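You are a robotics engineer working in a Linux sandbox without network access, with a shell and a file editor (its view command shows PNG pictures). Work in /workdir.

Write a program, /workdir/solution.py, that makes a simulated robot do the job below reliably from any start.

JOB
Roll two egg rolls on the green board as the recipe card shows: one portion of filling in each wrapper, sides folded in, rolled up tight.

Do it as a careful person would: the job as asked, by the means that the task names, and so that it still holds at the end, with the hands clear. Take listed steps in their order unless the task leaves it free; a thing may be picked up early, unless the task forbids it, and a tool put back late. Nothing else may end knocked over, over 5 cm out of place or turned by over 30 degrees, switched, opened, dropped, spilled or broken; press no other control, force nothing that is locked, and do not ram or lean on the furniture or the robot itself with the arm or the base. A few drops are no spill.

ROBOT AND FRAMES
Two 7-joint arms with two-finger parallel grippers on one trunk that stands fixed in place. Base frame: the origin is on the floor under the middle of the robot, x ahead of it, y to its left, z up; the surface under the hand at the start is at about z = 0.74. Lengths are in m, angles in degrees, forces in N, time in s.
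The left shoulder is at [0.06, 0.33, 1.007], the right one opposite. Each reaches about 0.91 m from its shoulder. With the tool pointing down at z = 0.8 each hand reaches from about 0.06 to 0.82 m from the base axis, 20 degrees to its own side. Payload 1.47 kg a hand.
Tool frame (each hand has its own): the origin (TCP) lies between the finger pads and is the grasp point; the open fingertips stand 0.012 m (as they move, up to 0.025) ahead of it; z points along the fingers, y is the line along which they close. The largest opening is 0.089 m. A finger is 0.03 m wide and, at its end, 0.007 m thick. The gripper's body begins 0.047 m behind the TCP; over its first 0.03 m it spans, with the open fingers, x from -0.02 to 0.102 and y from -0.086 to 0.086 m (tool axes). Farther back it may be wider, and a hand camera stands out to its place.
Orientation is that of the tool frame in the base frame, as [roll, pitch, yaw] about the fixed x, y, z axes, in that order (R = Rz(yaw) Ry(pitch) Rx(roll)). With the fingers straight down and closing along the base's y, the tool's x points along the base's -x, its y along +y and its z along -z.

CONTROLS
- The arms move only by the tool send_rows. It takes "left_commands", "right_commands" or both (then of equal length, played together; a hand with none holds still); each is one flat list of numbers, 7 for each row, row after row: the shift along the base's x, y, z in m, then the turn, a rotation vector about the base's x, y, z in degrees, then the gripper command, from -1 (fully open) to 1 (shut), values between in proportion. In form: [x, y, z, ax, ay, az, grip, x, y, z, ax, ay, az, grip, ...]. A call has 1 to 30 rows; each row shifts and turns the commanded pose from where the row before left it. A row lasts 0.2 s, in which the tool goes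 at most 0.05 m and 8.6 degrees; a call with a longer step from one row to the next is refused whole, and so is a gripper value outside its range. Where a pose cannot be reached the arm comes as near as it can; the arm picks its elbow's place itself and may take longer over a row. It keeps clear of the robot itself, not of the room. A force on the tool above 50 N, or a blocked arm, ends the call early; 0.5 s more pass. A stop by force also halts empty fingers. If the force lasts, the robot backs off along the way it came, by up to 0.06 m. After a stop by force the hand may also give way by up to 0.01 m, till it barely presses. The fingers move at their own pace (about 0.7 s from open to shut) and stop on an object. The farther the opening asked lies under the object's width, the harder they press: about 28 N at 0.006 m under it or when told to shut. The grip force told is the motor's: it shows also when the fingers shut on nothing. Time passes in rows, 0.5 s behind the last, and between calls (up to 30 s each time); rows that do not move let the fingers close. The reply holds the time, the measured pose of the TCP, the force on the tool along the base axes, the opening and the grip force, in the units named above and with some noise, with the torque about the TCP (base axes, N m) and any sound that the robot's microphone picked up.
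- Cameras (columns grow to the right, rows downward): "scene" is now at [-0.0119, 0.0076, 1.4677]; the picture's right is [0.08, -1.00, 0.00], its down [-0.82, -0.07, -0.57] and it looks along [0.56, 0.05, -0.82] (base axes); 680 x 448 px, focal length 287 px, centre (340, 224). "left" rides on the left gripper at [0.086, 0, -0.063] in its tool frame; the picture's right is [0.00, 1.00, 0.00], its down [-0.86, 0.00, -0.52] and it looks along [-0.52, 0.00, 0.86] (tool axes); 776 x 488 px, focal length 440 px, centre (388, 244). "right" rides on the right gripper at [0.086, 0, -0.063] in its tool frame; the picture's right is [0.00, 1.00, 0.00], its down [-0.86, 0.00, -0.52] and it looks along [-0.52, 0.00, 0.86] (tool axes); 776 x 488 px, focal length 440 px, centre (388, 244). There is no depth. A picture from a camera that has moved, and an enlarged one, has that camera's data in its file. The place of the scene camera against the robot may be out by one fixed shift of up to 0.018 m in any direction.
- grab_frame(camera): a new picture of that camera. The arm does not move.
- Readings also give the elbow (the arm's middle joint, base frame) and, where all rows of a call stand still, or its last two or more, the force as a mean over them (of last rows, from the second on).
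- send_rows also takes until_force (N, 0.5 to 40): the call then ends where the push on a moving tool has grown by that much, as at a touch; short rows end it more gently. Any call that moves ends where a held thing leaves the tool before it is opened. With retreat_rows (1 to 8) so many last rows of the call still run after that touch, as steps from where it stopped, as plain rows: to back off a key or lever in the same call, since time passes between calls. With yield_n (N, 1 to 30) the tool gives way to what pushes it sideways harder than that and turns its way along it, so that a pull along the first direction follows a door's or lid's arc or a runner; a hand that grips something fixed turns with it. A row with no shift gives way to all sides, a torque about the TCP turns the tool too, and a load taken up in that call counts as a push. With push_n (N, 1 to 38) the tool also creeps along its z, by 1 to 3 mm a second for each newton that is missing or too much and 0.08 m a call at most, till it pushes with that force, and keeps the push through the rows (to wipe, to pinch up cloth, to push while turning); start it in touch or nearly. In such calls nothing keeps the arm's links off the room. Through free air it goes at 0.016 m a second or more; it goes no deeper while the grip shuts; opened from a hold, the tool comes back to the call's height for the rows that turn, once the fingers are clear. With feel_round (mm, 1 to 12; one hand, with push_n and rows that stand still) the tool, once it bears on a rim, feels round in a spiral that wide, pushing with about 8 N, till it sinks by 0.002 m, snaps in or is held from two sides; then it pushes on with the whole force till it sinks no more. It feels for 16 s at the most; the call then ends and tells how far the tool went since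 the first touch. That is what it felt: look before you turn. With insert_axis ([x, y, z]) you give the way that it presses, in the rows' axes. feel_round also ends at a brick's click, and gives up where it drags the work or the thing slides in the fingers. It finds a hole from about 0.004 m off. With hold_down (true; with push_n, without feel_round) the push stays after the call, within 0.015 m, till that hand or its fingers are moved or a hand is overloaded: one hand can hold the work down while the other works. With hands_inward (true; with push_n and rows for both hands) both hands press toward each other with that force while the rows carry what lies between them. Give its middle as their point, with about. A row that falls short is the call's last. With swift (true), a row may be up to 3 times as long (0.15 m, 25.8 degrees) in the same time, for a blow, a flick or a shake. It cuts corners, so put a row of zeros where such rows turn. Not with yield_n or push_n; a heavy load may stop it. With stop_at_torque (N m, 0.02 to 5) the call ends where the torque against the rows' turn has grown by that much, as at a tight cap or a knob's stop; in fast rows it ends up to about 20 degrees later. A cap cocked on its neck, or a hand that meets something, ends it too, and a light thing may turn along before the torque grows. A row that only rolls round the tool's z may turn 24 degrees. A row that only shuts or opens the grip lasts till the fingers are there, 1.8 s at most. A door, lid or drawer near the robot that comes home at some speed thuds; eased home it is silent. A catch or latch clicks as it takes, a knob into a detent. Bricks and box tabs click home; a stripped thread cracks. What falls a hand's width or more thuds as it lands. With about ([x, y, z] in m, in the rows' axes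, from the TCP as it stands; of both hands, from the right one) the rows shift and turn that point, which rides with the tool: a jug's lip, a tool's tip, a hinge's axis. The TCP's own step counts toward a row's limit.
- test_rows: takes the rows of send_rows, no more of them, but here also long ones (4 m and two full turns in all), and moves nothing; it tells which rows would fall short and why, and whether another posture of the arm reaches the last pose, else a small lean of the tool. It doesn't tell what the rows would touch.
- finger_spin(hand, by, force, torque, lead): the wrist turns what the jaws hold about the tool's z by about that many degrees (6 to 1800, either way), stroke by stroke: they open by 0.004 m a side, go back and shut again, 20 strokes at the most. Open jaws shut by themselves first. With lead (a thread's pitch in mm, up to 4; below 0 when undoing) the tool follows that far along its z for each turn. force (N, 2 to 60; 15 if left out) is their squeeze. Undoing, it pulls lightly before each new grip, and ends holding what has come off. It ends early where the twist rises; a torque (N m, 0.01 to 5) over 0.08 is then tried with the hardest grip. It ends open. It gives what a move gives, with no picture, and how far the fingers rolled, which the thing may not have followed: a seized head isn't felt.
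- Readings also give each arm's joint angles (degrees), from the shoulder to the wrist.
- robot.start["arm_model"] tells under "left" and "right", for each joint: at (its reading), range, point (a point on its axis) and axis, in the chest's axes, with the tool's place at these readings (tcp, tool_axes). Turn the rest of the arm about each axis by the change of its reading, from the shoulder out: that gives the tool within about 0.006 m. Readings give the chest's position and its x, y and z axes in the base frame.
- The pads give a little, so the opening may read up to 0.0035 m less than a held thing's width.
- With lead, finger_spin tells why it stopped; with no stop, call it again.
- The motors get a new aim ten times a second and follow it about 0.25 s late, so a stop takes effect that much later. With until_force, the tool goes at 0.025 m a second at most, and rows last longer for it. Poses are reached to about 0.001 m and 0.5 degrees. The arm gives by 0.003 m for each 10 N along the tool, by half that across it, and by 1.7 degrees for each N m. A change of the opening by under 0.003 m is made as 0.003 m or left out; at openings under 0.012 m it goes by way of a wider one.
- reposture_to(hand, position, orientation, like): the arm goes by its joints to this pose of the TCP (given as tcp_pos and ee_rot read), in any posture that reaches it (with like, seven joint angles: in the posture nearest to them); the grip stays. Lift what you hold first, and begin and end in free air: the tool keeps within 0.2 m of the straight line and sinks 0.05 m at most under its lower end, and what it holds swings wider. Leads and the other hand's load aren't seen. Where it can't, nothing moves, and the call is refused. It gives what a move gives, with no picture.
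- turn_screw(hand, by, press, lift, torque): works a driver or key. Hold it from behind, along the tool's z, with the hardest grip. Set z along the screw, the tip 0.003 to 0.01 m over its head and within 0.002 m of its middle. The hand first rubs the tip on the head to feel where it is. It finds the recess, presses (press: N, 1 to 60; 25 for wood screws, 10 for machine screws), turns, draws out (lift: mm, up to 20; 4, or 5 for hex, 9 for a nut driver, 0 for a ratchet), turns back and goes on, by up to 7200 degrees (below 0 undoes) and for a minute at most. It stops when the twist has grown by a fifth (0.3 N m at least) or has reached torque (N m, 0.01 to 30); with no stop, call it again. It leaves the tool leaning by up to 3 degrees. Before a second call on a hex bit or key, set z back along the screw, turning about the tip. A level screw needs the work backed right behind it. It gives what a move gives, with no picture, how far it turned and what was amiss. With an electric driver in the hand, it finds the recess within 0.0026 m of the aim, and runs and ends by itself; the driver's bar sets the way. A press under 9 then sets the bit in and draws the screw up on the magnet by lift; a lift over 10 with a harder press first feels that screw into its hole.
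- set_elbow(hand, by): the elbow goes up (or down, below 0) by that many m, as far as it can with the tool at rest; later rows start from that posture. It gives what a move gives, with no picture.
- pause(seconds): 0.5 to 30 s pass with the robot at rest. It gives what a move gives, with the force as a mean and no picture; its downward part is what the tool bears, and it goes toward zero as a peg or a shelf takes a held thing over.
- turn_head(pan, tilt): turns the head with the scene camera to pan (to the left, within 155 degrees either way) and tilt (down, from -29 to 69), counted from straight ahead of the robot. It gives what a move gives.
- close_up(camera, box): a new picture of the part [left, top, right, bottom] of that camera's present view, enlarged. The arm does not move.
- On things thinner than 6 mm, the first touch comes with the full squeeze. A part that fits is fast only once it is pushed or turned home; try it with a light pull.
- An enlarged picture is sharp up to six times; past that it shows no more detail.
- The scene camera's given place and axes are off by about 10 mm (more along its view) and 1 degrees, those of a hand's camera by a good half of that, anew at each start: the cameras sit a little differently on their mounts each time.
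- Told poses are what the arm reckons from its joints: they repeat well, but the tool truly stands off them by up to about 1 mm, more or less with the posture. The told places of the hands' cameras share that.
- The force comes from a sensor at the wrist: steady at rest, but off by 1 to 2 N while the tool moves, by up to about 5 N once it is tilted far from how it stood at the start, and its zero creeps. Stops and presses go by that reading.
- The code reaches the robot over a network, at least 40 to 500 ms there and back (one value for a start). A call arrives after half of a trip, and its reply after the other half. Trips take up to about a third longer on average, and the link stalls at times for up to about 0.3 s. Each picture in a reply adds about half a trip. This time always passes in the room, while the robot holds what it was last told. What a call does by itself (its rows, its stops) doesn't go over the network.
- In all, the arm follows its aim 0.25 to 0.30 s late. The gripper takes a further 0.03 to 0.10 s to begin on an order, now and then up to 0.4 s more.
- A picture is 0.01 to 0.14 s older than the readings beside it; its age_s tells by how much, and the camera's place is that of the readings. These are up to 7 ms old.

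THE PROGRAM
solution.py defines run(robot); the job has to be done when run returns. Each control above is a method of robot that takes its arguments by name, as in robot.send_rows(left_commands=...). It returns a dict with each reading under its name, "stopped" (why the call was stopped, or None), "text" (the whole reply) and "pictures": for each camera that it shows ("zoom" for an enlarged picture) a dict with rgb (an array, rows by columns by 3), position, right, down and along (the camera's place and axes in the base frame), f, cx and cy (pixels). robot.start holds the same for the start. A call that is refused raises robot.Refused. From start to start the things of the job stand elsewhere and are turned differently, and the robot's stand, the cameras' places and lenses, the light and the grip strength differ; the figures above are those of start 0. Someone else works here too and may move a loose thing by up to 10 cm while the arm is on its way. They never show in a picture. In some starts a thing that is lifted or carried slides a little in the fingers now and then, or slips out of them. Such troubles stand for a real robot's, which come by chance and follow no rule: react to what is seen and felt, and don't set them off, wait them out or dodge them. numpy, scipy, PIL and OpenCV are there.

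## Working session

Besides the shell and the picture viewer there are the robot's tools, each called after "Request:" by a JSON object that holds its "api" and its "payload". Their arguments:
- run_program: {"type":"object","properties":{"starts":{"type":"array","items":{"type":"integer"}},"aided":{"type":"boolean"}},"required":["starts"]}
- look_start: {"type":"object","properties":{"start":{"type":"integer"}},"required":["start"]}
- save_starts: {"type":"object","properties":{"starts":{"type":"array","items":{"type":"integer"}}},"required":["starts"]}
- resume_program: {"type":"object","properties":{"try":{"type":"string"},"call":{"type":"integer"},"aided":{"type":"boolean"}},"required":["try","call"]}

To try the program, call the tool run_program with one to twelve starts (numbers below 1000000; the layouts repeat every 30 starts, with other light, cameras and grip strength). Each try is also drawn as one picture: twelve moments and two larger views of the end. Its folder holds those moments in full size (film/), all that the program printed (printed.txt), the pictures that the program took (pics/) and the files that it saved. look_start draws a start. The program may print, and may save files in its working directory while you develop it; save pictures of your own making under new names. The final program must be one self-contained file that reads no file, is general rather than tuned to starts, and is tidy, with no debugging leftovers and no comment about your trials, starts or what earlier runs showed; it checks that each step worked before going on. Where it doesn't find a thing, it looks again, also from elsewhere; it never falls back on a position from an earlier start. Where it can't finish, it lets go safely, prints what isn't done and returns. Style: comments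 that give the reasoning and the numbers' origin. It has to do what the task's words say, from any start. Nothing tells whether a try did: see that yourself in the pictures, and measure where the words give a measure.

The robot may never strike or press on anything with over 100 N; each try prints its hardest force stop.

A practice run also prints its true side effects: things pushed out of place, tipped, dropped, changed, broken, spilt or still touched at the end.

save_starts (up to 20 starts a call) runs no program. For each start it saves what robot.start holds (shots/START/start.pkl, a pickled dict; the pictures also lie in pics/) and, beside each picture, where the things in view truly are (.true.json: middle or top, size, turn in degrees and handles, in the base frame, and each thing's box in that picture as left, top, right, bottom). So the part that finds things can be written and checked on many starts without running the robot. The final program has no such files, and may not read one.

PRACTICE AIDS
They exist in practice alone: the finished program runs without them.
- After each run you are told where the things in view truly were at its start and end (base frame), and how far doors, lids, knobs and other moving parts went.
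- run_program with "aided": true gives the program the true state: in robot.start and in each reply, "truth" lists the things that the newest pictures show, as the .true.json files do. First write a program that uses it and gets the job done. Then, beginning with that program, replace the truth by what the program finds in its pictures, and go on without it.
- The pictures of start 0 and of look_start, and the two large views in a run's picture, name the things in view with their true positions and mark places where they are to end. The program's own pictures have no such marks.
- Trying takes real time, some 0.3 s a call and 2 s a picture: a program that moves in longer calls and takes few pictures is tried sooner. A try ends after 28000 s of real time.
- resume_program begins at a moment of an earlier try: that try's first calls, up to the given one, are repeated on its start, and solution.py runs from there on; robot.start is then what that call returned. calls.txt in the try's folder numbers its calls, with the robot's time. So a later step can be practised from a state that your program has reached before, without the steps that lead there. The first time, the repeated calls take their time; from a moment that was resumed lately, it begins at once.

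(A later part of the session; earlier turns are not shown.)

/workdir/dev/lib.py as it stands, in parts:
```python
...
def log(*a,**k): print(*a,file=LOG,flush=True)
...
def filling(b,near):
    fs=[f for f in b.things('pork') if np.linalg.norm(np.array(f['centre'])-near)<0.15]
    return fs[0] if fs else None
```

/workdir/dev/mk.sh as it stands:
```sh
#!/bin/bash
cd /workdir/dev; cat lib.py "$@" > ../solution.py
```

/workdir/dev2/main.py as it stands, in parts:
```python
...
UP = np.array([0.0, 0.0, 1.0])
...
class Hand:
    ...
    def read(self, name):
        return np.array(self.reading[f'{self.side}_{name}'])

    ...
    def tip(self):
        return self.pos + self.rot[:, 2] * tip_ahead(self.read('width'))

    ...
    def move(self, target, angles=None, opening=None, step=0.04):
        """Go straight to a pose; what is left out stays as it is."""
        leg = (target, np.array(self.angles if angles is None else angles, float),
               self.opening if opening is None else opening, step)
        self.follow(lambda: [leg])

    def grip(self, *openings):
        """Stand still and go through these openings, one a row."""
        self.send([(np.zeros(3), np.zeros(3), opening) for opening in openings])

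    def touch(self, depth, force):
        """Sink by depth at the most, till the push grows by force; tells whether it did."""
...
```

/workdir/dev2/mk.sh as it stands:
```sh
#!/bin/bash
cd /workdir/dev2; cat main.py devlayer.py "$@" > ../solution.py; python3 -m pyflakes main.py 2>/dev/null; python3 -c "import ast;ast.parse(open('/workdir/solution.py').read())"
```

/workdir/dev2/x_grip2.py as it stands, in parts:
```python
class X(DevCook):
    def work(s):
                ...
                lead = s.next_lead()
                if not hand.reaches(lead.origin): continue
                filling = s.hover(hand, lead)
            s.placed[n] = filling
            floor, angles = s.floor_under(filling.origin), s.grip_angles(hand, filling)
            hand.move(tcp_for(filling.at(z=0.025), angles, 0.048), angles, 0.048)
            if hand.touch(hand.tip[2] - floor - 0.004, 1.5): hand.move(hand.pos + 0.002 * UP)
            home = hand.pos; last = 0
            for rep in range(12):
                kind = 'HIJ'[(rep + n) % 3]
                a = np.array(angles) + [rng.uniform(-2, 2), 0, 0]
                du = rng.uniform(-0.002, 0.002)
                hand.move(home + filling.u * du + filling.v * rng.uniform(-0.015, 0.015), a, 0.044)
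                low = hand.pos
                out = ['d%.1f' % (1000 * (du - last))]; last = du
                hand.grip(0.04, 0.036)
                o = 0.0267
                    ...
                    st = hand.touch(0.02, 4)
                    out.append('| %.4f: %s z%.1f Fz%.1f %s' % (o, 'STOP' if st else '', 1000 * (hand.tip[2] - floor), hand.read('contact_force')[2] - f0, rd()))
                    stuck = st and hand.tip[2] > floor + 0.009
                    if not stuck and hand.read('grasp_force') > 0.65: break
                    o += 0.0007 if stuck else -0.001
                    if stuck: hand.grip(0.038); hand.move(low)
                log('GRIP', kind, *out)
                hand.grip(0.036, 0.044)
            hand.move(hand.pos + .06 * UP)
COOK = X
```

```bash
cd /workdir/runs; for d in 093_*; do echo "== $d"; grep '^GRIP' $d/log.txt | cut -c6-200; done
```

```text
== 093_start180
H d-1.0 | 0.0267: STOP z11.9 Fz0.0 0.0269/0.4 | 0.0274: STOP z10.6 Fz0.5 0.0273/0.1 | 0.0281: STOP z10.4 Fz0.2 0.0285/0.6 | 0.0288:  z3.5 Fz0.3 0.0289/0.2 | 0.0278: STOP z9.9 Fz-0.5 0.0281/0.3 | 
I d1.5 | 0.0267: STOP z11.2 Fz-0.4 0.0273/1.0 | 0.0274: STOP z10.9 Fz0.4 0.0273/0.4 | 0.0281:  z3.0 Fz1.1 0.0285/0.7
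J d0.5 | 0.0267: STOP z11.6 Fz-0.1 0.0269/1.0 | 0.0274: STOP z9.4 Fz-0.1 0.0226/12.7 | 0.0281:  z3.5 Fz0.3 0.0285/0.1 | 0.0271:  z2.6 Fz0.4 0.0273/0.0 | 0.0261: STOP z10.4 Fz-0.3 0.0265/0.5 | 0.0
H d1.0 | 0.0267:  z3.1 Fz0.5 0.0273/0.4 | 0.0257: STOP z12.0 Fz-0.5 0.0257/0.8 | 0.0264: STOP z10.2 Fz-0.1 0.0269/0.4 | 0.0271: STOP z10.2 Fz-0.1 0.0269/1.1 | 0.0278:  z2.7 Fz0.2 0.0281/0.1 | 0.0
I d-2.2 | 0.0267: STOP z10.4 Fz0.1 0.0269/0.8 | 0.0274: STOP z10.4 Fz-0.3 0.0273/0.5 | 0.0281:  z1.6 Fz-0.1 0.0277/0.0 | 0.0271: STOP z10.4 Fz0.1 0.0269/0.5 | 0.0278:  z2.1 Fz0.3 0.0277/0.3 | 0.0
J d2.1 | 0.0267:  z2.4 Fz0.7 0.0269/0.7
H d-1.8 | 0.0267:  z2.8 Fz0.7 0.0273/0.1 | 0.0257: STOP z12.5 Fz0.0 0.0254/0.3 | 0.0264: STOP z10.1 Fz-0.4 0.0269/0.8 | 0.0271:  z2.3 Fz0.2 0.0277/0.0 | 0.0261: STOP z10.6 Fz-0.3 0.0257/13.0 | 0.
I d-0.3 | 0.0267: STOP z9.3 Fz-0.4 0.0273/0.6 | 0.0274:  z3.5 Fz0.8 0.0273/0.1 | 0.0264: STOP z10.1 Fz0.2 0.0269/1.4 | 0.0271:  z3.4 Fz1.7 0.0269/0.7
J d1.6 | 0.0267:  z2.3 Fz0.3 0.0273/0.0 | 0.0257: STOP z11.7 Fz0.0 0.0257/0.1 | 0.0264: STOP z10.0 Fz-0.4 0.0269/0.8 | 0.0271: STOP z9.0 Fz-0.1 0.0269/0.2 | 0.0261: STOP z11.4 Fz-0.3 0.0261/1.3 |
H d-1.5 | 0.0267: STOP z10.1 Fz-0.3 0.0273/0.2 | 0.0274:  z3.9 Fz0.2 0.0273/0.6 | 0.0264: STOP z10.8 Fz0.0 0.0265/0.8 | 0.0271:  z2.9 Fz-0.2 0.0277/0.1 | 0.0261: STOP z11.0 Fz0.6 0.0359/0.6 | 0.0
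I d-1.9 | 0.0267:  z2.8 Fz1.4 0.0273/0.6 | 0.0257: STOP z11.5 Fz0.2 0.0257/1.3 | 0.0264: STOP z10.2 Fz-0.2 0.0269/1.0 | 0.0271:  z3.1 Fz0.1 0.0277/0.0 | 0.0261: STOP z9.9 Fz-0.2 0.0261/0.1 | 0.02
J d3.6 | 0.0267: STOP z17.7 Fz0.7 0.0265/0.1 | 0.0274:  z2.1 Fz0.0 0.0273/0.8
I d0.8 | 0.0267: STOP z11.4 Fz-0.1 0.0269/0.3 | 0.0274: STOP z10.4 Fz0.0 0.0281/0.4 | 0.0281:  z2.9 Fz0.6 0.0285/0.1 | 0.0271: STOP z11.3 Fz0.4 0.0281/0.3 | 0.0278: STOP z9.9 Fz-0.3 0.0285/0.6 | 
J d-0.8 | 0.0267: STOP z11.3 Fz0.1 0.0265/9.8 | 0.0274: STOP z10.5 Fz-0.6 0.0281/0.8 | 0.0281: STOP z10.0 Fz-0.1 0.0281/0.6 | 0.0288:  z2.3 Fz0.4 0.0293/0.0 | 0.0278:  z1.5 Fz0.9 0.0285/0.4 | 0.0
H d-1.5 | 0.0267: STOP z11.7 Fz-0.5 0.0269/0.8 | 0.0274: STOP z10.1 Fz0.1 0.0281/1.1 | 0.0281: STOP z9.9 Fz0.0 0.0281/0.7 | 0.0288:  z1.9 Fz0.3 0.0293/0.0 | 0.0278: STOP z9.6 Fz0.3 0.0285/0.8 | 0
I d0.8 | 0.0267: STOP z11.2 Fz0.3 0.0273/1.2 | 0.0274: STOP z11.4 Fz0.1 0.0273/0.8 | 0.0281:  z2.6 Fz0.9 0.0285/1.1
J d0.7 | 0.0267: STOP z11.6 Fz0.4 0.0273/0.8 | 0.0274: STOP z10.6 Fz-0.7 0.0277/1.4 | 0.0281:  z1.6 Fz0.9 0.0285/0.0 | 0.0271: STOP z11.4 Fz0.3 0.0269/0.0 | 0.0278: STOP z10.1 Fz-0.6 0.0281/0.3 |
H d1.4 | 0.0267: STOP z10.5 Fz-0.3 0.0261/2.7 | 0.0274: STOP z10.3 Fz-0.4 0.0281/1.2 | 0.0281:  z2.7 Fz0.7 0.0285/0.8
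I d-1.6 | 0.0267: STOP z11.4 Fz0.1 0.0269/0.6 | 0.0274: STOP z10.0 Fz-0.6 0.0265/14.6 | 0.0281:  z1.4 Fz0.3 0.0289/0.2 | 0.0271: STOP z11.4 Fz-0.5 0.0269/1.2 | 0.0278: STOP z9.7 Fz-0.4 0.0281/0.0
J d1.0 | 0.0267: STOP z11.5 Fz0.2 0.0269/0.5 | 0.0274: STOP z10.0 Fz0.0 0.0281/0.2 | 0.0281:  z3.2 Fz1.0 0.0285/0.7
H d-2.3 | 0.0267: STOP z11.5 Fz-0.1 0.0265/0.0 | 0.0274: STOP z11.0 Fz0.6 0.0277/0.5 | 0.0281:  z3.2 Fz0.5 0.0285/0.3 | 0.0271: STOP z10.4 Fz-0.2 0.0277/0.4 | 0.0278: STOP z9.6 Fz-0.5 0.0281/0.3 
I d-0.2 | 0.0267: STOP z11.7 Fz0.0 0.0273/1.1 | 0.0274: STOP z10.9 Fz0.0 0.0273/0.7 | 0.0281:  z2.5 Fz1.1 0.0285/0.6 | 0.0271: STOP z11.0 Fz0.1 0.0273/0.9 | 0.0278: STOP z10.2 Fz-0.8 0.0281/0.4 |
J d3.4 | 0.0267: STOP z10.7 Fz0.0 0.0269/0.6 | 0.0274: STOP z8.6 Fz-0.4 0.0281/0.1 | 0.0264: STOP z11.5 Fz-0.1 0.0265/1.2 | 0.0271: STOP z9.9 Fz0.4 0.0261/7.2 | 0.0278:  z2.3 Fz-0.2 0.0281/0.0 | 
H d-1.7 | 0.0267: STOP z10.5 Fz0.1 0.0269/1.4 | 0.0274:  z1.5 Fz0.1 0.0281/0.2 | 0.0264: STOP z11.5 Fz0.1 0.0265/0.8 | 0.0271: STOP z9.6 Fz-0.3 0.0277/1.2 | 0.0278:  z2.0 Fz0.8 0.0277/0.3 | 0.026
== 093_start185
H d-0.5 | 0.0267: STOP z11.4 Fz0.1 0.0267/0.9 | 0.0274: STOP z10.3 Fz0.0 0.0279/0.3 | 0.0281: STOP z10.3 Fz-0.1 0.0285/0.9 | 0.0288:  z2.8 Fz0.0 0.0288/0.1 | 0.0278: STOP z9.1 Fz-0.2 0.0279/0.3 |
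I d2.3 | 0.0267: STOP z11.0 Fz-0.2 0.0273/0.9 | 0.0274: STOP z10.8 Fz-0.3 0.0276/0.9 | 0.0281: STOP z10.4 Fz0.5 0.0279/0.4 | 0.0288:  z3.2 Fz0.5 0.0288/0.6 | 0.0278: STOP z9.9 Fz-0.5 0.0279/0.3 |
J d-0.6 | 0.0267: STOP z11.2 Fz0.1 0.0231/16.2 | 0.0274:  z2.4 Fz0.7 0.0276/0.6 | 0.0264: STOP z9.9 Fz-0.3 0.0267/0.7 | 0.0271: STOP z9.0 Fz-0.5 0.0273/0.7 | 0.0278:  z2.4 Fz0.1 0.0279/0.0 | 0.02
H d-0.8 | 0.0267: STOP z9.4 Fz-0.5 0.0267/1.0 | 0.0274:  z2.8 Fz0.2 0.0279/0.1 | 0.0264: STOP z11.0 Fz-0.1 0.0261/0.8 | 0.0271: STOP z10.2 Fz-0.5 0.0273/0.0 | 0.0278:  z3.0 Fz-0.1 0.0285/0.0 | 0.
I d-1.1 | 0.0267: STOP z10.0 Fz-0.1 0.0267/0.7 | 0.0274:  z1.8 Fz0.1 0.0276/0.1 | 0.0264: STOP z10.2 Fz-0.2 0.0267/0.6 | 0.0271: STOP z7.0 Fz-0.2 0.0273/0.2 | 0.0261: STOP z10.3 Fz-0.2 0.0264/1.4
J d0.4 | 0.0267:  z2.1 Fz0.8 0.0273/0.5 | 0.0257: STOP z11.4 Fz-0.2 0.0264/1.0 | 0.0264: STOP z10.7 Fz0.0 0.0264/0.8 | 0.0271:  z1.7 Fz0.1 0.0276/0.5 | 0.0261: STOP z10.3 Fz0.0 0.0267/0.8 | 0.026
H d-1.4 | 0.0267: STOP z9.9 Fz-0.1 0.0267/0.4 | 0.0274:  z2.4 Fz0.3 0.0276/0.0 | 0.0264: STOP z9.9 Fz-0.3 0.0261/0.1 | 0.0271:  z2.2 Fz0.9 0.0273/0.6 | 0.0261: STOP z10.5 Fz0.0 0.0264/0.7 | 0.026
I d0.9 | 0.0267: STOP z9.3 Fz-0.3 0.0267/1.1 | 0.0274:  z2.1 Fz0.2 0.0276/0.1 | 0.0264: STOP z9.8 Fz0.0 0.0261/0.6 | 0.0271: STOP z9.7 Fz0.0 0.0273/0.3 | 0.0278:  z2.3 Fz0.3 0.0279/0.1 | 0.0268: 
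J d-0.4 | 0.0267: STOP z10.3 Fz-0.3 0.0264/0.5 | 0.0274:  z3.2 Fz0.3 0.0276/0.0 | 0.0264: STOP z9.7 Fz-0.4 0.0267/0.7 | 0.0271: STOP z10.4 Fz0.3 0.0273/0.2 | 0.0278:  z2.4 Fz0.2 0.0279/0.0 | 0.02
H d-0.2 | 0.0267: STOP z10.1 Fz-0.3 0.0267/0.6 | 0.0274:  z2.7 Fz0.1 0.0276/0.1 | 0.0264: STOP z9.6 Fz0.3 0.0255/13.1 | 0.0271:  z1.7 Fz0.2 0.0267/0.1 | 0.0261: STOP z10.2 Fz0.0 0.0264/0.8 | 0.02
I d-0.1 | 0.0267:  z2.2 Fz0.4 0.0267/0.6 | 0.0257: STOP z10.2 Fz-0.5 0.0261/1.0 | 0.0264: STOP z9.5 Fz0.0 0.0264/0.7 | 0.0271:  z2.8 Fz-0.1 0.0273/0.0 | 0.0261: STOP z9.6 Fz-0.4 0.0264/0.5 | 0.02
J d-0.5 | 0.0267: STOP z5.7 Fz-0.3 0.0264/0.4 | 0.0257: STOP z10.4 Fz-0.4 0.0261/1.2 | 0.0264:  z2.9 Fz0.3 0.0267/0.5 | 0.0254: STOP z9.9 Fz0.2 0.0249/13.5 | 0.0261:  z2.1 Fz0.8 0.0267/0.5 | 0.02
I d-0.5 | 0.0267: STOP z11.0 Fz0.2 0.0273/1.1 | 0.0274: STOP z10.8 Fz0.1 0.0375/0.8 | 0.0281: STOP z9.9 Fz-0.4 0.0279/0.3 | 0.0288:  z2.7 Fz1.2 0.0288/0.1 | 0.0278: STOP z9.3 Fz-0.3 0.0279/0.9 | 
J d0.8 | 0.0267: STOP z10.3 Fz-0.2 0.0276/0.4 | 0.0274: STOP z10.3 Fz-0.1 0.0276/0.4 | 0.0281: STOP z10.0 Fz-0.2 0.0279/1.0 | 0.0288:  z1.6 Fz0.2 0.0288/0.1 | 0.0278: STOP z9.3 Fz-0.5 0.0279/0.4 
H d1.1 | 0.0267: STOP z11.1 Fz-0.1 0.0276/0.5 | 0.0274: STOP z10.3 Fz-0.1 0.0276/0.6 | 0.0281: STOP z10.5 Fz0.1 0.0279/0.7 | 0.0288:  z1.6 Fz0.1 0.0288/0.1 | 0.0278: STOP z9.9 Fz-0.2 0.0285/1.4 |
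I d-1.4 | 0.0267: STOP z11.3 Fz-0.1 0.0267/0.7 | 0.0274: STOP z10.0 Fz0.0 0.0279/0.6 | 0.0281: STOP z9.9 Fz-0.1 0.0285/0.1 | 0.0288:  z1.5 Fz0.0 0.0291/0.0 | 0.0278: STOP z9.3 Fz-0.4 0.0285/0.5 |
J d0.3 | 0.0267: STOP z10.9 Fz-0.1 0.0276/0.3 | 0.0274: STOP z11.2 Fz0.0 0.0276/0.7 | 0.0281: STOP z9.5 Fz-0.2 0.0279/0.9 | 0.0288:  z2.1 Fz0.1 0.0288/0.0 | 0.0278: STOP z10.0 Fz-0.3 0.0279/0.6 |
H d-0.5 | 0.0267: STOP z11.6 Fz-0.3 0.0267/1.1 | 0.0274: STOP z9.3 Fz0.0 0.0228/12.6 | 0.0281:  z1.1 Fz0.0 0.0279/0.1 | 0.0271:  z2.7 Fz0.0 0.0273/0.0 | 0.0261:  z1.4 Fz0.8 0.0264/0.2 | 0.0251: S
I d0.2 | 0.0267:  z2.7 Fz0.6 0.0264/0.6 | 0.0257: STOP z10.0 Fz-0.4 0.0255/0.3 | 0.0264:  z2.0 Fz0.1 0.0267/0.0 | 0.0254: STOP z9.7 Fz-0.2 0.0261/0.3 | 0.0261: STOP z9.7 Fz-0.3 0.0261/0.0 | 0.026
J d-0.4 | 0.0267:  z0.8 Fz0.1 0.0267/0.0 | 0.0257: STOP z9.2 Fz-0.4 0.0261/0.5 | 0.0264:  z1.5 Fz0.8 0.0264/1.3
H d1.4 | 0.0267:  z1.7 Fz0.0 0.0264/0.1 | 0.0257: STOP z9.6 Fz-0.2 0.0255/0.7 | 0.0264:  z0.7 Fz-0.1 0.0267/0.0 | 0.0254: STOP z9.8 Fz-0.2 0.0261/0.2 | 0.0261:  z2.1 Fz0.9 0.0261/1.0
I d0.9 | 0.0267:  z1.7 Fz0.3 0.0267/0.3 | 0.0257: STOP z6.8 Fz-0.4 0.0261/0.4 | 0.0247: STOP z10.9 Fz-0.2 0.0252/0.8 | 0.0254: STOP z10.3 Fz0.1 0.0255/0.6 | 0.0261:  z1.5 Fz0.3 0.0264/0.5 | 0.025
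J d-1.0 | 0.0267:  z0.9 Fz0.3 0.0267/0.0 | 0.0257: STOP z9.6 Fz-0.4 0.0261/0.1 | 0.0264: STOP z9.7 Fz-0.1 0.0261/0.5 | 0.0271:  z1.5 Fz0.2 0.0273/0.0 | 0.0261:  z1.9 Fz0.7 0.0264/0.4 | 0.0251: ST
H d-1.1 | 0.0267:  z1.9 Fz0.6 0.0264/0.0 | 0.0257: STOP z10.1 Fz0.1 0.0255/0.8 | 0.0264:  z1.1 Fz0.3 0.0264/0.3 | 0.0254: STOP z9.5 Fz-0.5 0.0255/0.4 | 0.0261: STOP z10.0 Fz0.1 0.0261/0.5 | 0.026
== 093_start223
H d1.5 | 0.0267: STOP z12.3 Fz0.5 0.0268/0.9 | 0.0274: STOP z10.0 Fz-0.2 0.0280/1.0 | 0.0281: STOP z9.8 Fz-0.1 0.0284/1.0 | 0.0288:  z2.6 Fz0.1 0.0292/0.1 | 0.0278:  z3.4 Fz1.3 0.0284/0.9
I d-2.4 | 0.0267: STOP z10.9 Fz0.0 0.0272/0.8 | 0.0274: STOP z10.9 Fz0.1 0.0276/0.6 | 0.0281:  z3.3 Fz0.6 0.0288/0.5 | 0.0271: STOP z10.2 Fz1.0 0.0276/1.2 | 0.0278: STOP z9.1 Fz-0.2 0.0284/0.4 | 
J d1.4 | 0.0267: STOP z11.2 Fz0.0 0.0272/0.4 | 0.0274: STOP z10.8 Fz0.0 0.0272/1.1 | 0.0281:  z3.7 Fz0.8 0.0284/0.6 | 0.0271: STOP z10.5 Fz0.0 0.0276/0.7 | 0.0278: STOP z9.7 Fz-0.2 0.0280/0.8 | 0
H d-1.9 | 0.0267: STOP z11.2 Fz0.1 0.0268/1.0 | 0.0274: STOP z10.5 Fz0.3 0.0272/0.1 | 0.0281:  z3.1 Fz1.2 0.0284/0.7
I d1.0 | 0.0267: STOP z11.5 Fz0.2 0.0268/0.4 | 0.0274: STOP z10.1 Fz0.2 0.0256/15.9 | 0.0281: STOP z9.5 Fz-0.2 0.0280/0.4 | 0.0288:  z2.9 Fz0.1 0.0284/0.1 | 0.0278: STOP z9.3 Fz-0.2 0.0276/0.7 | 
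J d0.4 | 0.0267: STOP z10.8 Fz0.0 0.0272/1.1 | 0.0274: STOP z10.4 Fz-0.1 0.0272/0.9 | 0.0281:  z4.0 Fz0.5 0.0284/0.1 | 0.0271: STOP z9.9 Fz-0.3 0.0276/1.3 | 0.0278: STOP z9.7 Fz-0.5 0.0280/0.4 | 
H d1.1 | 0.0267: STOP z11.5 Fz0.1 0.0264/0.7 | 0.0274: STOP z10.0 Fz-0.3 0.0280/0.4 | 0.0281:  z3.6 Fz0.5 0.0280/0.4 | 0.0271: STOP z10.5 Fz0.0 0.0272/0.4 | 0.0278: STOP z10.3 Fz-0.1 0.0276/0.5 |
I d0.7 | 0.0267: STOP z11.0 Fz0.3 0.0276/0.5 | 0.0274: STOP z9.4 Fz-0.4 0.0276/0.4 | 0.0281: STOP z10.1 Fz0.0 0.0280/0.9 | 0.0288:  z4.6 Fz0.1 0.0288/0.1 | 0.0278:  z4.0 Fz1.3 0.0280/0.1 | 0.0268
J d-3.6 | 0.0267: STOP z11.2 Fz0.1 0.0268/0.9 | 0.0274: STOP z9.4 Fz-0.4 0.0280/0.7 | 0.0281:  z3.6 Fz-0.1 0.0280/1.0
H d3.3 | 0.0267: STOP z10.5 Fz-0.1 0.0272/0.7 | 0.0274: STOP z10.2 Fz-0.2 0.0276/1.3 | 0.0281:  z3.4 Fz0.3 0.0284/0.0 | 0.0271: STOP z9.8 Fz0.3 0.0276/0.2 | 0.0278: STOP z10.2 Fz-0.1 0.0276/0.9 |
I d-2.7 | 0.0267: STOP z10.5 Fz0.0 0.0272/0.6 | 0.0274: STOP z10.6 Fz-0.2 0.0276/0.8 | 0.0281:  z3.7 Fz-0.1 0.0284/0.0 | 0.0271: STOP z9.9 Fz-0.3 0.0276/0.6 | 0.0278: STOP z9.7 Fz-0.3 0.0280/0.9 
J d3.1 | 0.0267: STOP z17.8 Fz0.0 0.0268/0.2 | 0.0274: STOP z9.6 Fz-0.2 0.0280/0.5 | 0.0281: STOP z10.2 Fz0.0 0.0280/0.7 | 0.0288:  z4.2 Fz0.2 0.0292/0.0 | 0.0278: STOP z8.8 Fz0.1 0.0280/0.4 | 0.
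I d1.2 | 0.0267: STOP z11.7 Fz-0.2 0.0268/1.3 | 0.0274: STOP z9.9 Fz0.3 0.0268/16.2 | 0.0281: STOP z10.0 Fz-0.1 0.0280/1.0 | 0.0288:  z2.2 Fz0.8 0.0284/0.5 | 0.0278: STOP z10.3 Fz0.0 0.0276/0.7 |
J d-2.5 | 0.0267: STOP z11.2 Fz-0.1 0.0272/1.4 | 0.0274: STOP z11.1 Fz-0.2 0.0272/0.9 | 0.0281:  z2.1 Fz1.1 0.0284/0.9
H d3.3 | 0.0267: STOP z11.8 Fz-0.1 0.0268/0.0 | 0.0274: STOP z9.4 Fz0.0 0.0264/8.7 | 0.0281:  z2.9 Fz0.6 0.0284/0.1 | 0.0271: STOP z9.5 Fz-0.4 0.0276/1.1 | 0.0278:  z4.0 Fz0.5 0.0280/0.1 | 0.0268
I d-2.9 | 0.0267: STOP z11.6 Fz0.1 0.0264/0.7 | 0.0274: STOP z9.2 Fz-0.1 0.0276/0.2 | 0.0281:  z2.1 Fz0.5 0.0280/0.3 | 0.0271: STOP z10.3 Fz0.0 0.0272/0.8 | 0.0278:  z2.7 Fz0.2 0.0280/0.0 | 0.026
J d-0.6 | 0.0267: STOP z10.7 Fz0.3 0.0268/0.7 | 0.0274:  z3.0 Fz0.2 0.0280/0.2 | 0.0264: STOP z11.6 Fz-0.1 0.0264/0.7 | 0.0271: STOP z9.8 Fz-0.3 0.0276/0.9 | 0.0278: STOP z9.9 Fz-0.2 0.0276/0.3 |
H d3.2 | 0.0267: STOP z10.8 Fz0.0 0.0272/1.0 | 0.0274: STOP z9.9 Fz-0.2 0.0276/0.6 | 0.0281:  z2.8 Fz0.2 0.0284/0.1 | 0.0271:  z2.2 Fz1.0 0.0276/0.1 | 0.0261: STOP z11.6 Fz0.3 0.0260/0.1 | 0.0268
I d-3.6 | 0.0267: STOP z9.5 Fz-0.4 0.0272/0.5 | 0.0274: STOP z10.0 Fz-0.4 0.0276/1.1 | 0.0281:  z2.2 Fz0.2 0.0284/0.1 | 0.0271: STOP z5.6 Fz-0.1 0.0276/0.4 | 0.0261: STOP z11.1 Fz0.3 0.0260/0.5 |
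J d3.7 | 0.0267: STOP z18.1 Fz0.1 0.0268/0.0 | 0.0274: STOP z17.2 Fz0.4 0.0272/0.2 | 0.0281:  z3.0 Fz0.2 0.0280/0.1 | 0.0271: STOP z9.7 Fz-0.2 0.0272/0.0 | 0.0278:  z2.7 Fz0.4 0.0284/0.0 | 0.0268
H d-0.6 | 0.0267: STOP z11.0 Fz-0.1 0.0268/0.5 | 0.0274:  z2.2 Fz1.4 0.0280/0.5 | 0.0264: STOP z9.7 Fz-0.5 0.0272/7.7 | 0.0271: STOP z9.6 Fz-0.2 0.0276/0.8 | 0.0278:  z2.0 Fz0.0 0.0284/0.1 | 0.02
I d-0.7 | 0.0267: STOP z9.8 Fz-0.2 0.0272/1.2 | 0.0274: STOP z9.8 Fz-0.3 0.0272/0.5 | 0.0281:  z1.8 Fz0.2 0.0284/0.5 | 0.0271:  z3.2 Fz1.2 0.0276/0.4 | 0.0261: STOP z10.3 Fz0.1 0.0268/1.4 | 0.026
J d-2.1 | 0.0267: STOP z10.0 Fz0.3 0.0272/0.6 | 0.0274: STOP z9.5 Fz-0.3 0.0276/0.7 | 0.0281:  z3.0 Fz0.1 0.0284/0.0 | 0.0271: STOP z8.7 Fz-0.4 0.0276/1.0
H d3.4 | 0.0267: STOP z10.8 Fz-0.3 0.0268/1.5 | 0.0274:  z2.8 Fz1.0 0.0280/0.5 | 0.0264: STOP z11.3 Fz-0.1 0.0264/0.8 | 0.0271: STOP z9.6 Fz-0.4 0.0276/0.4 | 0.0278: STOP z9.5 Fz-0.2 0.0276/0.6 |
== 093_start224
H d0.7 | 0.0267: STOP z10.8 Fz0.6 0.0273/0.9 | 0.0274: STOP z11.2 Fz0.2 0.0273/1.0 | 0.0281: STOP z9.6 Fz-0.8 0.0279/0.4 | 0.0288:  z1.8 Fz0.2 0.0288/0.1 | 0.0278: STOP z9.8 Fz-0.5 0.0279/0.1 | 0
I d-2.7 | 0.0267: STOP z11.5 Fz0.1 0.0267/0.4 | 0.0274: STOP z10.4 Fz0.0 0.0279/0.6 | 0.0281: STOP z10.5 Fz-0.4 0.0276/0.6 | 0.0288:  z1.9 Fz-0.1 0.0288/0.2 | 0.0278: STOP z10.2 Fz0.6 0.0279/0.5 
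J d0.7 | 0.0267: STOP z16.1 Fz-0.1 0.0264/0.2 | 0.0274: STOP z10.1 Fz0.0 0.0279/0.6 | 0.0281: STOP z10.3 Fz-0.1 0.0279/0.8 | 0.0288:  z2.7 Fz0.1 0.0288/0.1 | 0.0278: STOP z9.7 Fz-0.5 0.0279/0.7 |
H d0.1 | 0.0267: STOP z11.3 Fz-0.4 0.0267/0.7 | 0.0274: STOP z9.9 Fz0.1 0.0279/0.8 | 0.0281: STOP z9.9 Fz-0.3 0.0285/0.5 | 0.0288:  z2.7 Fz0.2 0.0291/0.1 | 0.0278:  z2.7 Fz1.2 0.0285/1.2
I d0.3 | 0.0267: STOP z11.0 Fz-0.1 0.0273/1.2 | 0.0274: STOP z11.0 Fz-0.2 0.0273/0.5 | 0.0281:  z2.0 Fz0.5 0.0285/0.1 | 0.0271: STOP z11.0 Fz0.2 0.0276/0.4 | 0.0278: STOP z8.4 Fz-0.3 0.0285/0.1 |
J d1.0 | 0.0267: STOP z11.5 Fz0.3 0.0267/0.7 | 0.0274: STOP z10.4 Fz0.4 0.0276/0.7 | 0.0281:  z2.0 Fz0.6 0.0288/0.9
H d1.8 | 0.0267: STOP z11.6 Fz-0.1 0.0267/0.8 | 0.0274: STOP z10.1 Fz0.2 0.0239/15.5 | 0.0281:  z1.2 Fz0.6 0.0279/0.8
I d-1.3 | 0.0267: STOP z11.2 Fz0.3 0.0267/1.2 | 0.0274:  z2.5 Fz0.6 0.0279/0.3 | 0.0264: STOP z11.5 Fz-0.2 0.0264/0.5 | 0.0271: STOP z9.7 Fz-0.5 0.0276/0.8 | 0.0278:  z1.9 Fz0.7 0.0276/0.6 | 0.02
J d-1.4 | 0.0267: STOP z11.0 Fz-0.1 0.0264/0.4 | 0.0274:  z3.0 Fz0.6 0.0276/0.1 | 0.0264: STOP z10.6 Fz0.1 0.0264/8.0 | 0.0271: STOP z9.8 Fz-0.5 0.0273/0.1 | 0.0278:  z2.3 Fz-0.2 0.0279/0.3 | 0.0
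H d2.0 | 0.0267: STOP z10.5 Fz-0.3 0.0267/0.7 | 0.0274:  z1.7 Fz0.6 0.0279/0.6 | 0.0264: STOP z10.9 Fz-0.2 0.0267/0.5 | 0.0271: STOP z10.2 Fz-0.2 0.0273/1.0 | 0.0278:  z2.0 Fz0.0 0.0279/0.0 | 0.0
I d-2.2 | 0.0267: STOP z10.4 Fz-0.3 0.0267/0.5 | 0.0274:  z2.0 Fz0.6 0.0276/0.4 | 0.0264: STOP z10.4 Fz-0.4 0.0267/0.8 | 0.0271: STOP z9.4 Fz-0.3 0.0273/0.6 | 0.0278:  z3.3 Fz-0.2 0.0279/0.0 | 0.
J d1.7 | 0.0267: STOP z10.4 Fz-0.3 0.0267/0.8 | 0.0274:  z2.0 Fz0.1 0.0279/0.1 | 0.0264: STOP z9.9 Fz-0.3 0.0257/2.7 | 0.0271: STOP z4.8 Fz-0.4 0.0276/0.3 | 0.0261: STOP z10.4 Fz0.4 0.0264/7.6 | 
I d-1.2 | 0.0267: STOP z11.8 Fz0.0 0.0267/0.4 | 0.0274: STOP z11.1 Fz0.2 0.0273/0.0 | 0.0281: STOP z9.8 Fz-0.3 0.0279/0.5 | 0.0288:  z3.6 Fz0.6 0.0285/0.3 | 0.0278: STOP z10.2 Fz-0.3 0.0279/0.7 |
J d0.2 | 0.0267: STOP z11.7 Fz0.5 0.0273/0.4 | 0.0274: STOP z10.4 Fz-0.3 0.0276/1.0 | 0.0281:  z3.3 Fz0.8 0.0285/0.4 | 0.0271: STOP z10.2 Fz3.0 0.0260/19.1 | 0.0278: STOP z10.1 Fz-0.3 0.0285/0.1 
H d2.3 | 0.0267: STOP z11.4 Fz0.2 0.0267/1.2 | 0.0274: STOP z10.5 Fz0.1 0.0279/0.4 | 0.0281: STOP z9.7 Fz-0.6 0.0279/0.6 | 0.0288:  z3.0 Fz0.0 0.0288/0.1 | 0.0278: STOP z9.9 Fz-0.3 0.0279/0.9 | 0
I d-0.6 | 0.0267: STOP z11.7 Fz0.4 0.0267/0.3 | 0.0274: STOP z10.2 Fz0.0 0.0279/1.2 | 0.0281: STOP z10.1 Fz0.2 0.0279/0.6 | 0.0288:  z4.2 Fz-0.2 0.0291/0.1 | 0.0278: STOP z10.0 Fz0.0 0.0285/0.1 |
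J d0.5 | 0.0267: STOP z12.7 Fz0.2 0.0264/0.3 | 0.0274: STOP z10.1 Fz-0.3 0.0279/1.1 | 0.0281: STOP z9.8 Fz-0.3 0.0279/0.7 | 0.0288:  z4.4 Fz-0.1 0.0288/0.3 | 0.0278: STOP z10.0 Fz-0.7 0.0279/0.6 
H d-1.2 | 0.0267: STOP z12.0 Fz0.1 0.0273/0.7 | 0.0274: STOP z11.3 Fz-0.4 0.0273/0.4 | 0.0281: STOP z9.9 Fz-0.2 0.0285/0.1 | 0.0288:  z4.3 Fz0.3 0.0288/0.0 | 0.0278: STOP z10.0 Fz-0.2 0.0279/0.2 
I d-1.0 | 0.0267: STOP z11.3 Fz0.0 0.0267/0.3 | 0.0274: STOP z10.0 Fz-0.3 0.0276/1.2 | 0.0281: STOP z9.7 Fz-0.4 0.0279/1.1 | 0.0288:  z3.1 Fz0.3 0.0288/0.7
J d-0.7 | 0.0267: STOP z11.6 Fz0.3 0.0267/0.7 | 0.0274: STOP z10.4 Fz-0.1 0.0279/0.8 | 0.0281: STOP z10.2 Fz-0.4 0.0285/0.8 | 0.0288:  z4.4 Fz-0.3 0.0291/0.1 | 0.0278: STOP z7.7 Fz0.4 0.0279/0.0 
H d2.1 | 0.0267: STOP z10.6 Fz0.4 0.0264/0.1 | 0.0274: STOP z10.6 Fz0.2 0.0232/4.0 | 0.0281: STOP z9.5 Fz-0.7 0.0285/0.6 | 0.0288:  z3.2 Fz0.6 0.0288/0.8
I d-1.3 | 0.0267: STOP z11.4 Fz-0.1 0.0267/0.7 | 0.0274: STOP z10.7 Fz-0.1 0.0273/0.9 | 0.0281: STOP z9.6 Fz-0.7 0.0279/0.1 | 0.0288:  z3.7 Fz0.0 0.0288/0.0 | 0.0278: STOP z9.3 Fz-0.5 0.0279/0.0 
J d1.6 | 0.0267: STOP z11.4 Fz0.3 0.0273/0.5 | 0.0274: STOP z11.2 Fz0.2 0.0273/1.2 | 0.0281:  z3.9 Fz0.3 0.0285/0.9
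H d-2.4 | 0.0267: STOP z11.6 Fz0.7 0.0273/0.3 | 0.0274: STOP z11.1 Fz0.1 0.0273/0.5 | 0.0281:  z3.9 Fz1.1 0.0285/0.8
```

```bash
cd /workdir/dev2; python3 - <<'E'
s=open('x_grip2.py').read()
i=s.index("            for rep in range(12):"); j=s.index("            hand.move(hand.pos + .06 * UP)")
s=s[:i]+'''            for rep in range(14):
                kind = 'KL'[n]
                a = np.array(angles) + [rng.uniform(-2, 2), 0, 0]
                du = rng.uniform(-0.0015, 0.0015)
                hand.move(home + filling.u * du, a, 0.044)
                low = hand.pos
                o = (0.0267, 0.0274)[rep % 2]
                hand.grip(0.04, 0.036, 0.033, 0.0299, 0.0299, 0.033)
                hand.move(low + 0.02 * UP, step=0.01)
                hand.grip(o, o)
                f0 = hand.read('contact_force')[2]
                out = []
                for d in ([0.02] if kind == 'K' else [0.012, 0.002, 0.002, 0.004]):
                    st = hand.touch(d, 9)
                    out.append('| %s z%.1f Fz%.1f %s' % ('STOP' if st else '', 1000 * (hand.tip[2] - floor), hand.read('contact_force')[2] - f0, rd()))
                log('GRIP', kind, o, *out)
                hand.grip(0.036, 0.044)
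'''+s[j:]
open('x_grip2.py','w').write(s)
E
./mk.sh x_grip2.py
```

```text
(no output)
```

Request:
{"api": "run_program", "payload": {"starts": [224,223,185], "aided": true}}

```text
start 224: the program ran to its end; ended at 380 s after 231 calls; force stops 0; side effects: none; picture: runs/094_start224/film.png
truly, at the start (base frame, m): square wrapper middle [0.422, 0.339, 0.753], its own corners [[0.308, 0.44, 0.753], [0.322, 0.225, 0.753], [0.536, 0.239, 0.753], [0.523, 0.453, 0.753]], 100% lying open; square wrapper middle [0.438, 0.09, 0.753], its own corners [[0.324, 0.19, 0.753], [0.338, -0.024, 0.753], [0.552, -0.011, 0.753], [0.539, 0.204, 0.753]], 100% lying open; pork filling portion middle [0.487, -0.207, 0.756], turned -59.0 degrees; pork filling portion middle [0.547, -0.17, 0.756], turned -59.0 degrees; square filling dish middle [0.517, -0.188, 0.746], turned -59.0 degrees; green rolling board middle [0.43, 0.215, 0.746], turned -86.0 degrees; recipe card middle [0.74, 0.281, 0.873], turned -94.0 degrees; mini egg roll middle [0.39, -0.46, 0.757], turned 0.0 degrees; mini egg roll middle [0.51, -0.46, 0.757], turned 0.0 degrees
truly, at the end (base frame, m): square wrapper middle [0.422, 0.339, 0.753], its own corners [[0.308, 0.44, 0.753], [0.322, 0.225, 0.753], [0.536, 0.239, 0.753], [0.523, 0.453, 0.753]], 100% lying open; square wrapper middle [0.438, 0.09, 0.753], its own corners [[0.324, 0.19, 0.753], [0.338, -0.024, 0.753], [0.552, -0.011, 0.753], [0.539, 0.204, 0.753]], 100% lying open; pork filling portion middle [0.489, -0.205, 0.756], turned -57.0 degrees; pork filling portion middle [0.549, -0.169, 0.756], turned -57.0 degrees; mini egg roll middle [0.39, -0.512, 0.757], turned 0.0 degrees; mini egg roll middle [0.39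, -0.564, 0.757], turned 0.0 degrees; mini egg roll middle [0.39, -0.46, 0.757], turned 0.0 degrees; mini egg roll middle [0.39, -0.616, 0.757], turned 0.0 degrees; small baking sheet middle [0.45, -0.538, 0.745], turned -90.0 degrees; mini egg roll middle [0.51, -0.512, 0.757], turned 0.0 degrees; mini egg roll middle [0.51, -0.564, 0.757], turned 0.0 degrees; mini egg roll middle [0.51, -0.46, 0.757], turned 0.0 degrees; mini egg roll middle [0.51, -0.616, 0.757], turned 0.0 degrees; green rolling board middle [0.43, 0.215, 0.746], turned -86.0 degrees

start 223: the program ran to its end; ended at 443 s after 230 calls; force stops 0; side effects: none; picture: runs/094_start223/film.png
truly, at the start (base frame, m): square wrapper middle [0.377, 0.298, 0.753], its own corners [[0.253, 0.386, 0.753], [0.29, 0.174, 0.753], [0.501, 0.211, 0.753], [0.465, 0.422, 0.753]], 100% lying open; square wrapper middle [0.42, 0.052, 0.753], its own corners [[0.296, 0.139, 0.753], [0.332, -0.072, 0.753], [0.544, -0.036, 0.753], [0.507, 0.176, 0.753]], 100% lying open; pork filling portion middle [0.419, -0.268, 0.756], turned -100.0 degrees; pork filling portion middle [0.488, -0.28, 0.756], turned -100.0 degrees; green rolling board middle [0.399, 0.175, 0.746], turned -80.0 degrees; recipe card middle [0.705, 0.061, 0.873], turned -90.0 degrees; square filling dish middle [0.454, -0.274, 0.746], turned -100.0 degrees
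truly, at the end (base frame, m): square wrapper middle [0.377, 0.298, 0.753], its own corners [[0.253, 0.386, 0.753], [0.29, 0.174, 0.753], [0.501, 0.211, 0.753], [0.465, 0.422, 0.753]], 100% lying open; square wrapper middle [0.42, 0.052, 0.753], its own corners [[0.296, 0.139, 0.753], [0.332, -0.072, 0.753], [0.544, -0.036, 0.753], [0.507, 0.176, 0.753]], 100% lying open; pork filling portion middle [0.418, -0.268, 0.756], turned -99.0 degrees; pork filling portion middle [0.489, -0.28, 0.756], turned -99.0 degrees; mini egg roll middle [0.34, -0.51, 0.757], turned 0.0 degrees; mini egg roll middle [0.34, -0.562, 0.757], turned 0.0 degrees; mini egg roll middle [0.34, -0.614, 0.757], turned 0.0 degrees; mini egg roll middle [0.34, -0.666, 0.757], turned 0.0 degrees; small baking sheet middle [0.4, -0.588, 0.745], turned -90.0 degrees; mini egg roll middle [0.46, -0.51, 0.757], turned 0.0 degrees; mini egg roll middle [0.46, -0.562, 0.757], turned 0.0 degrees; mini egg roll middle [0.46, -0.614, 0.757], turned 0.0 degrees; mini egg roll middle [0.46, -0.666, 0.757], turned 0.0 degrees; rack leg middle [0.33, -0.8, 0.783], turned -90.0 degrees; rack leg middle [0.33, -0.84, 0.783], turned -90.0 degrees; square filling dish middle [0.454, -0.274, 0.746], turned -100.0 degrees

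start 185: the program ran to its end; ended at 350 s after 231 calls; force stops 0; side effects: none; picture: runs/094_start185/film.png
truly, at the start (base frame, m): square wrapper middle [0.566, 0.349, 0.753], its own corners [[0.462, 0.459, 0.753], [0.456, 0.244, 0.753], [0.671, 0.238, 0.753], [0.677, 0.453, 0.753]], 100% lying open; square wrapper middle [0.559, 0.099, 0.753], its own corners [[0.455, 0.209, 0.753], [0.448, -0.005, 0.753], [0.663, -0.012, 0.753], [0.67, 0.203, 0.753]], 100% lying open; pork filling portion middle [0.538, -0.166, 0.756], turned -112.0 degrees; pork filling portion middle [0.603, -0.191, 0.756], turned -112.0 degrees; square filling dish middle [0.57, -0.178, 0.746], turned -112.0 degrees; green rolling board middle [0.563, 0.224, 0.746], turned -92.0 degrees; mini egg roll middle [0.54, -0.46, 0.757], turned 0.0 degrees
truly, at the end (base frame, m): square wrapper middle [0.566, 0.349, 0.753], its own corners [[0.462, 0.459, 0.753], [0.456, 0.244, 0.753], [0.671, 0.238, 0.753], [0.677, 0.453, 0.753]], 100% lying open; square wrapper middle [0.559, 0.099, 0.753], its own corners [[0.455, 0.209, 0.753], [0.448, -0.005, 0.753], [0.663, -0.012, 0.753], [0.67, 0.203, 0.753]], 100% lying open; pork filling portion middle [0.54, -0.168, 0.756], turned -111.0 degrees; pork filling portion middle [0.604, -0.194, 0.756], turned -110.0 degrees; mini egg roll middle [0.54, -0.512, 0.757], turned 0.0 degrees; mini egg roll middle [0.54, -0.564, 0.757], turned 0.0 degrees; mini egg roll middle [0.54, -0.46, 0.757], turned 0.0 degrees; mini egg roll middle [0.54, -0.616, 0.757], turned 0.0 degrees; small baking sheet middle [0.6, -0.538, 0.745], turned -90.0 degrees
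```

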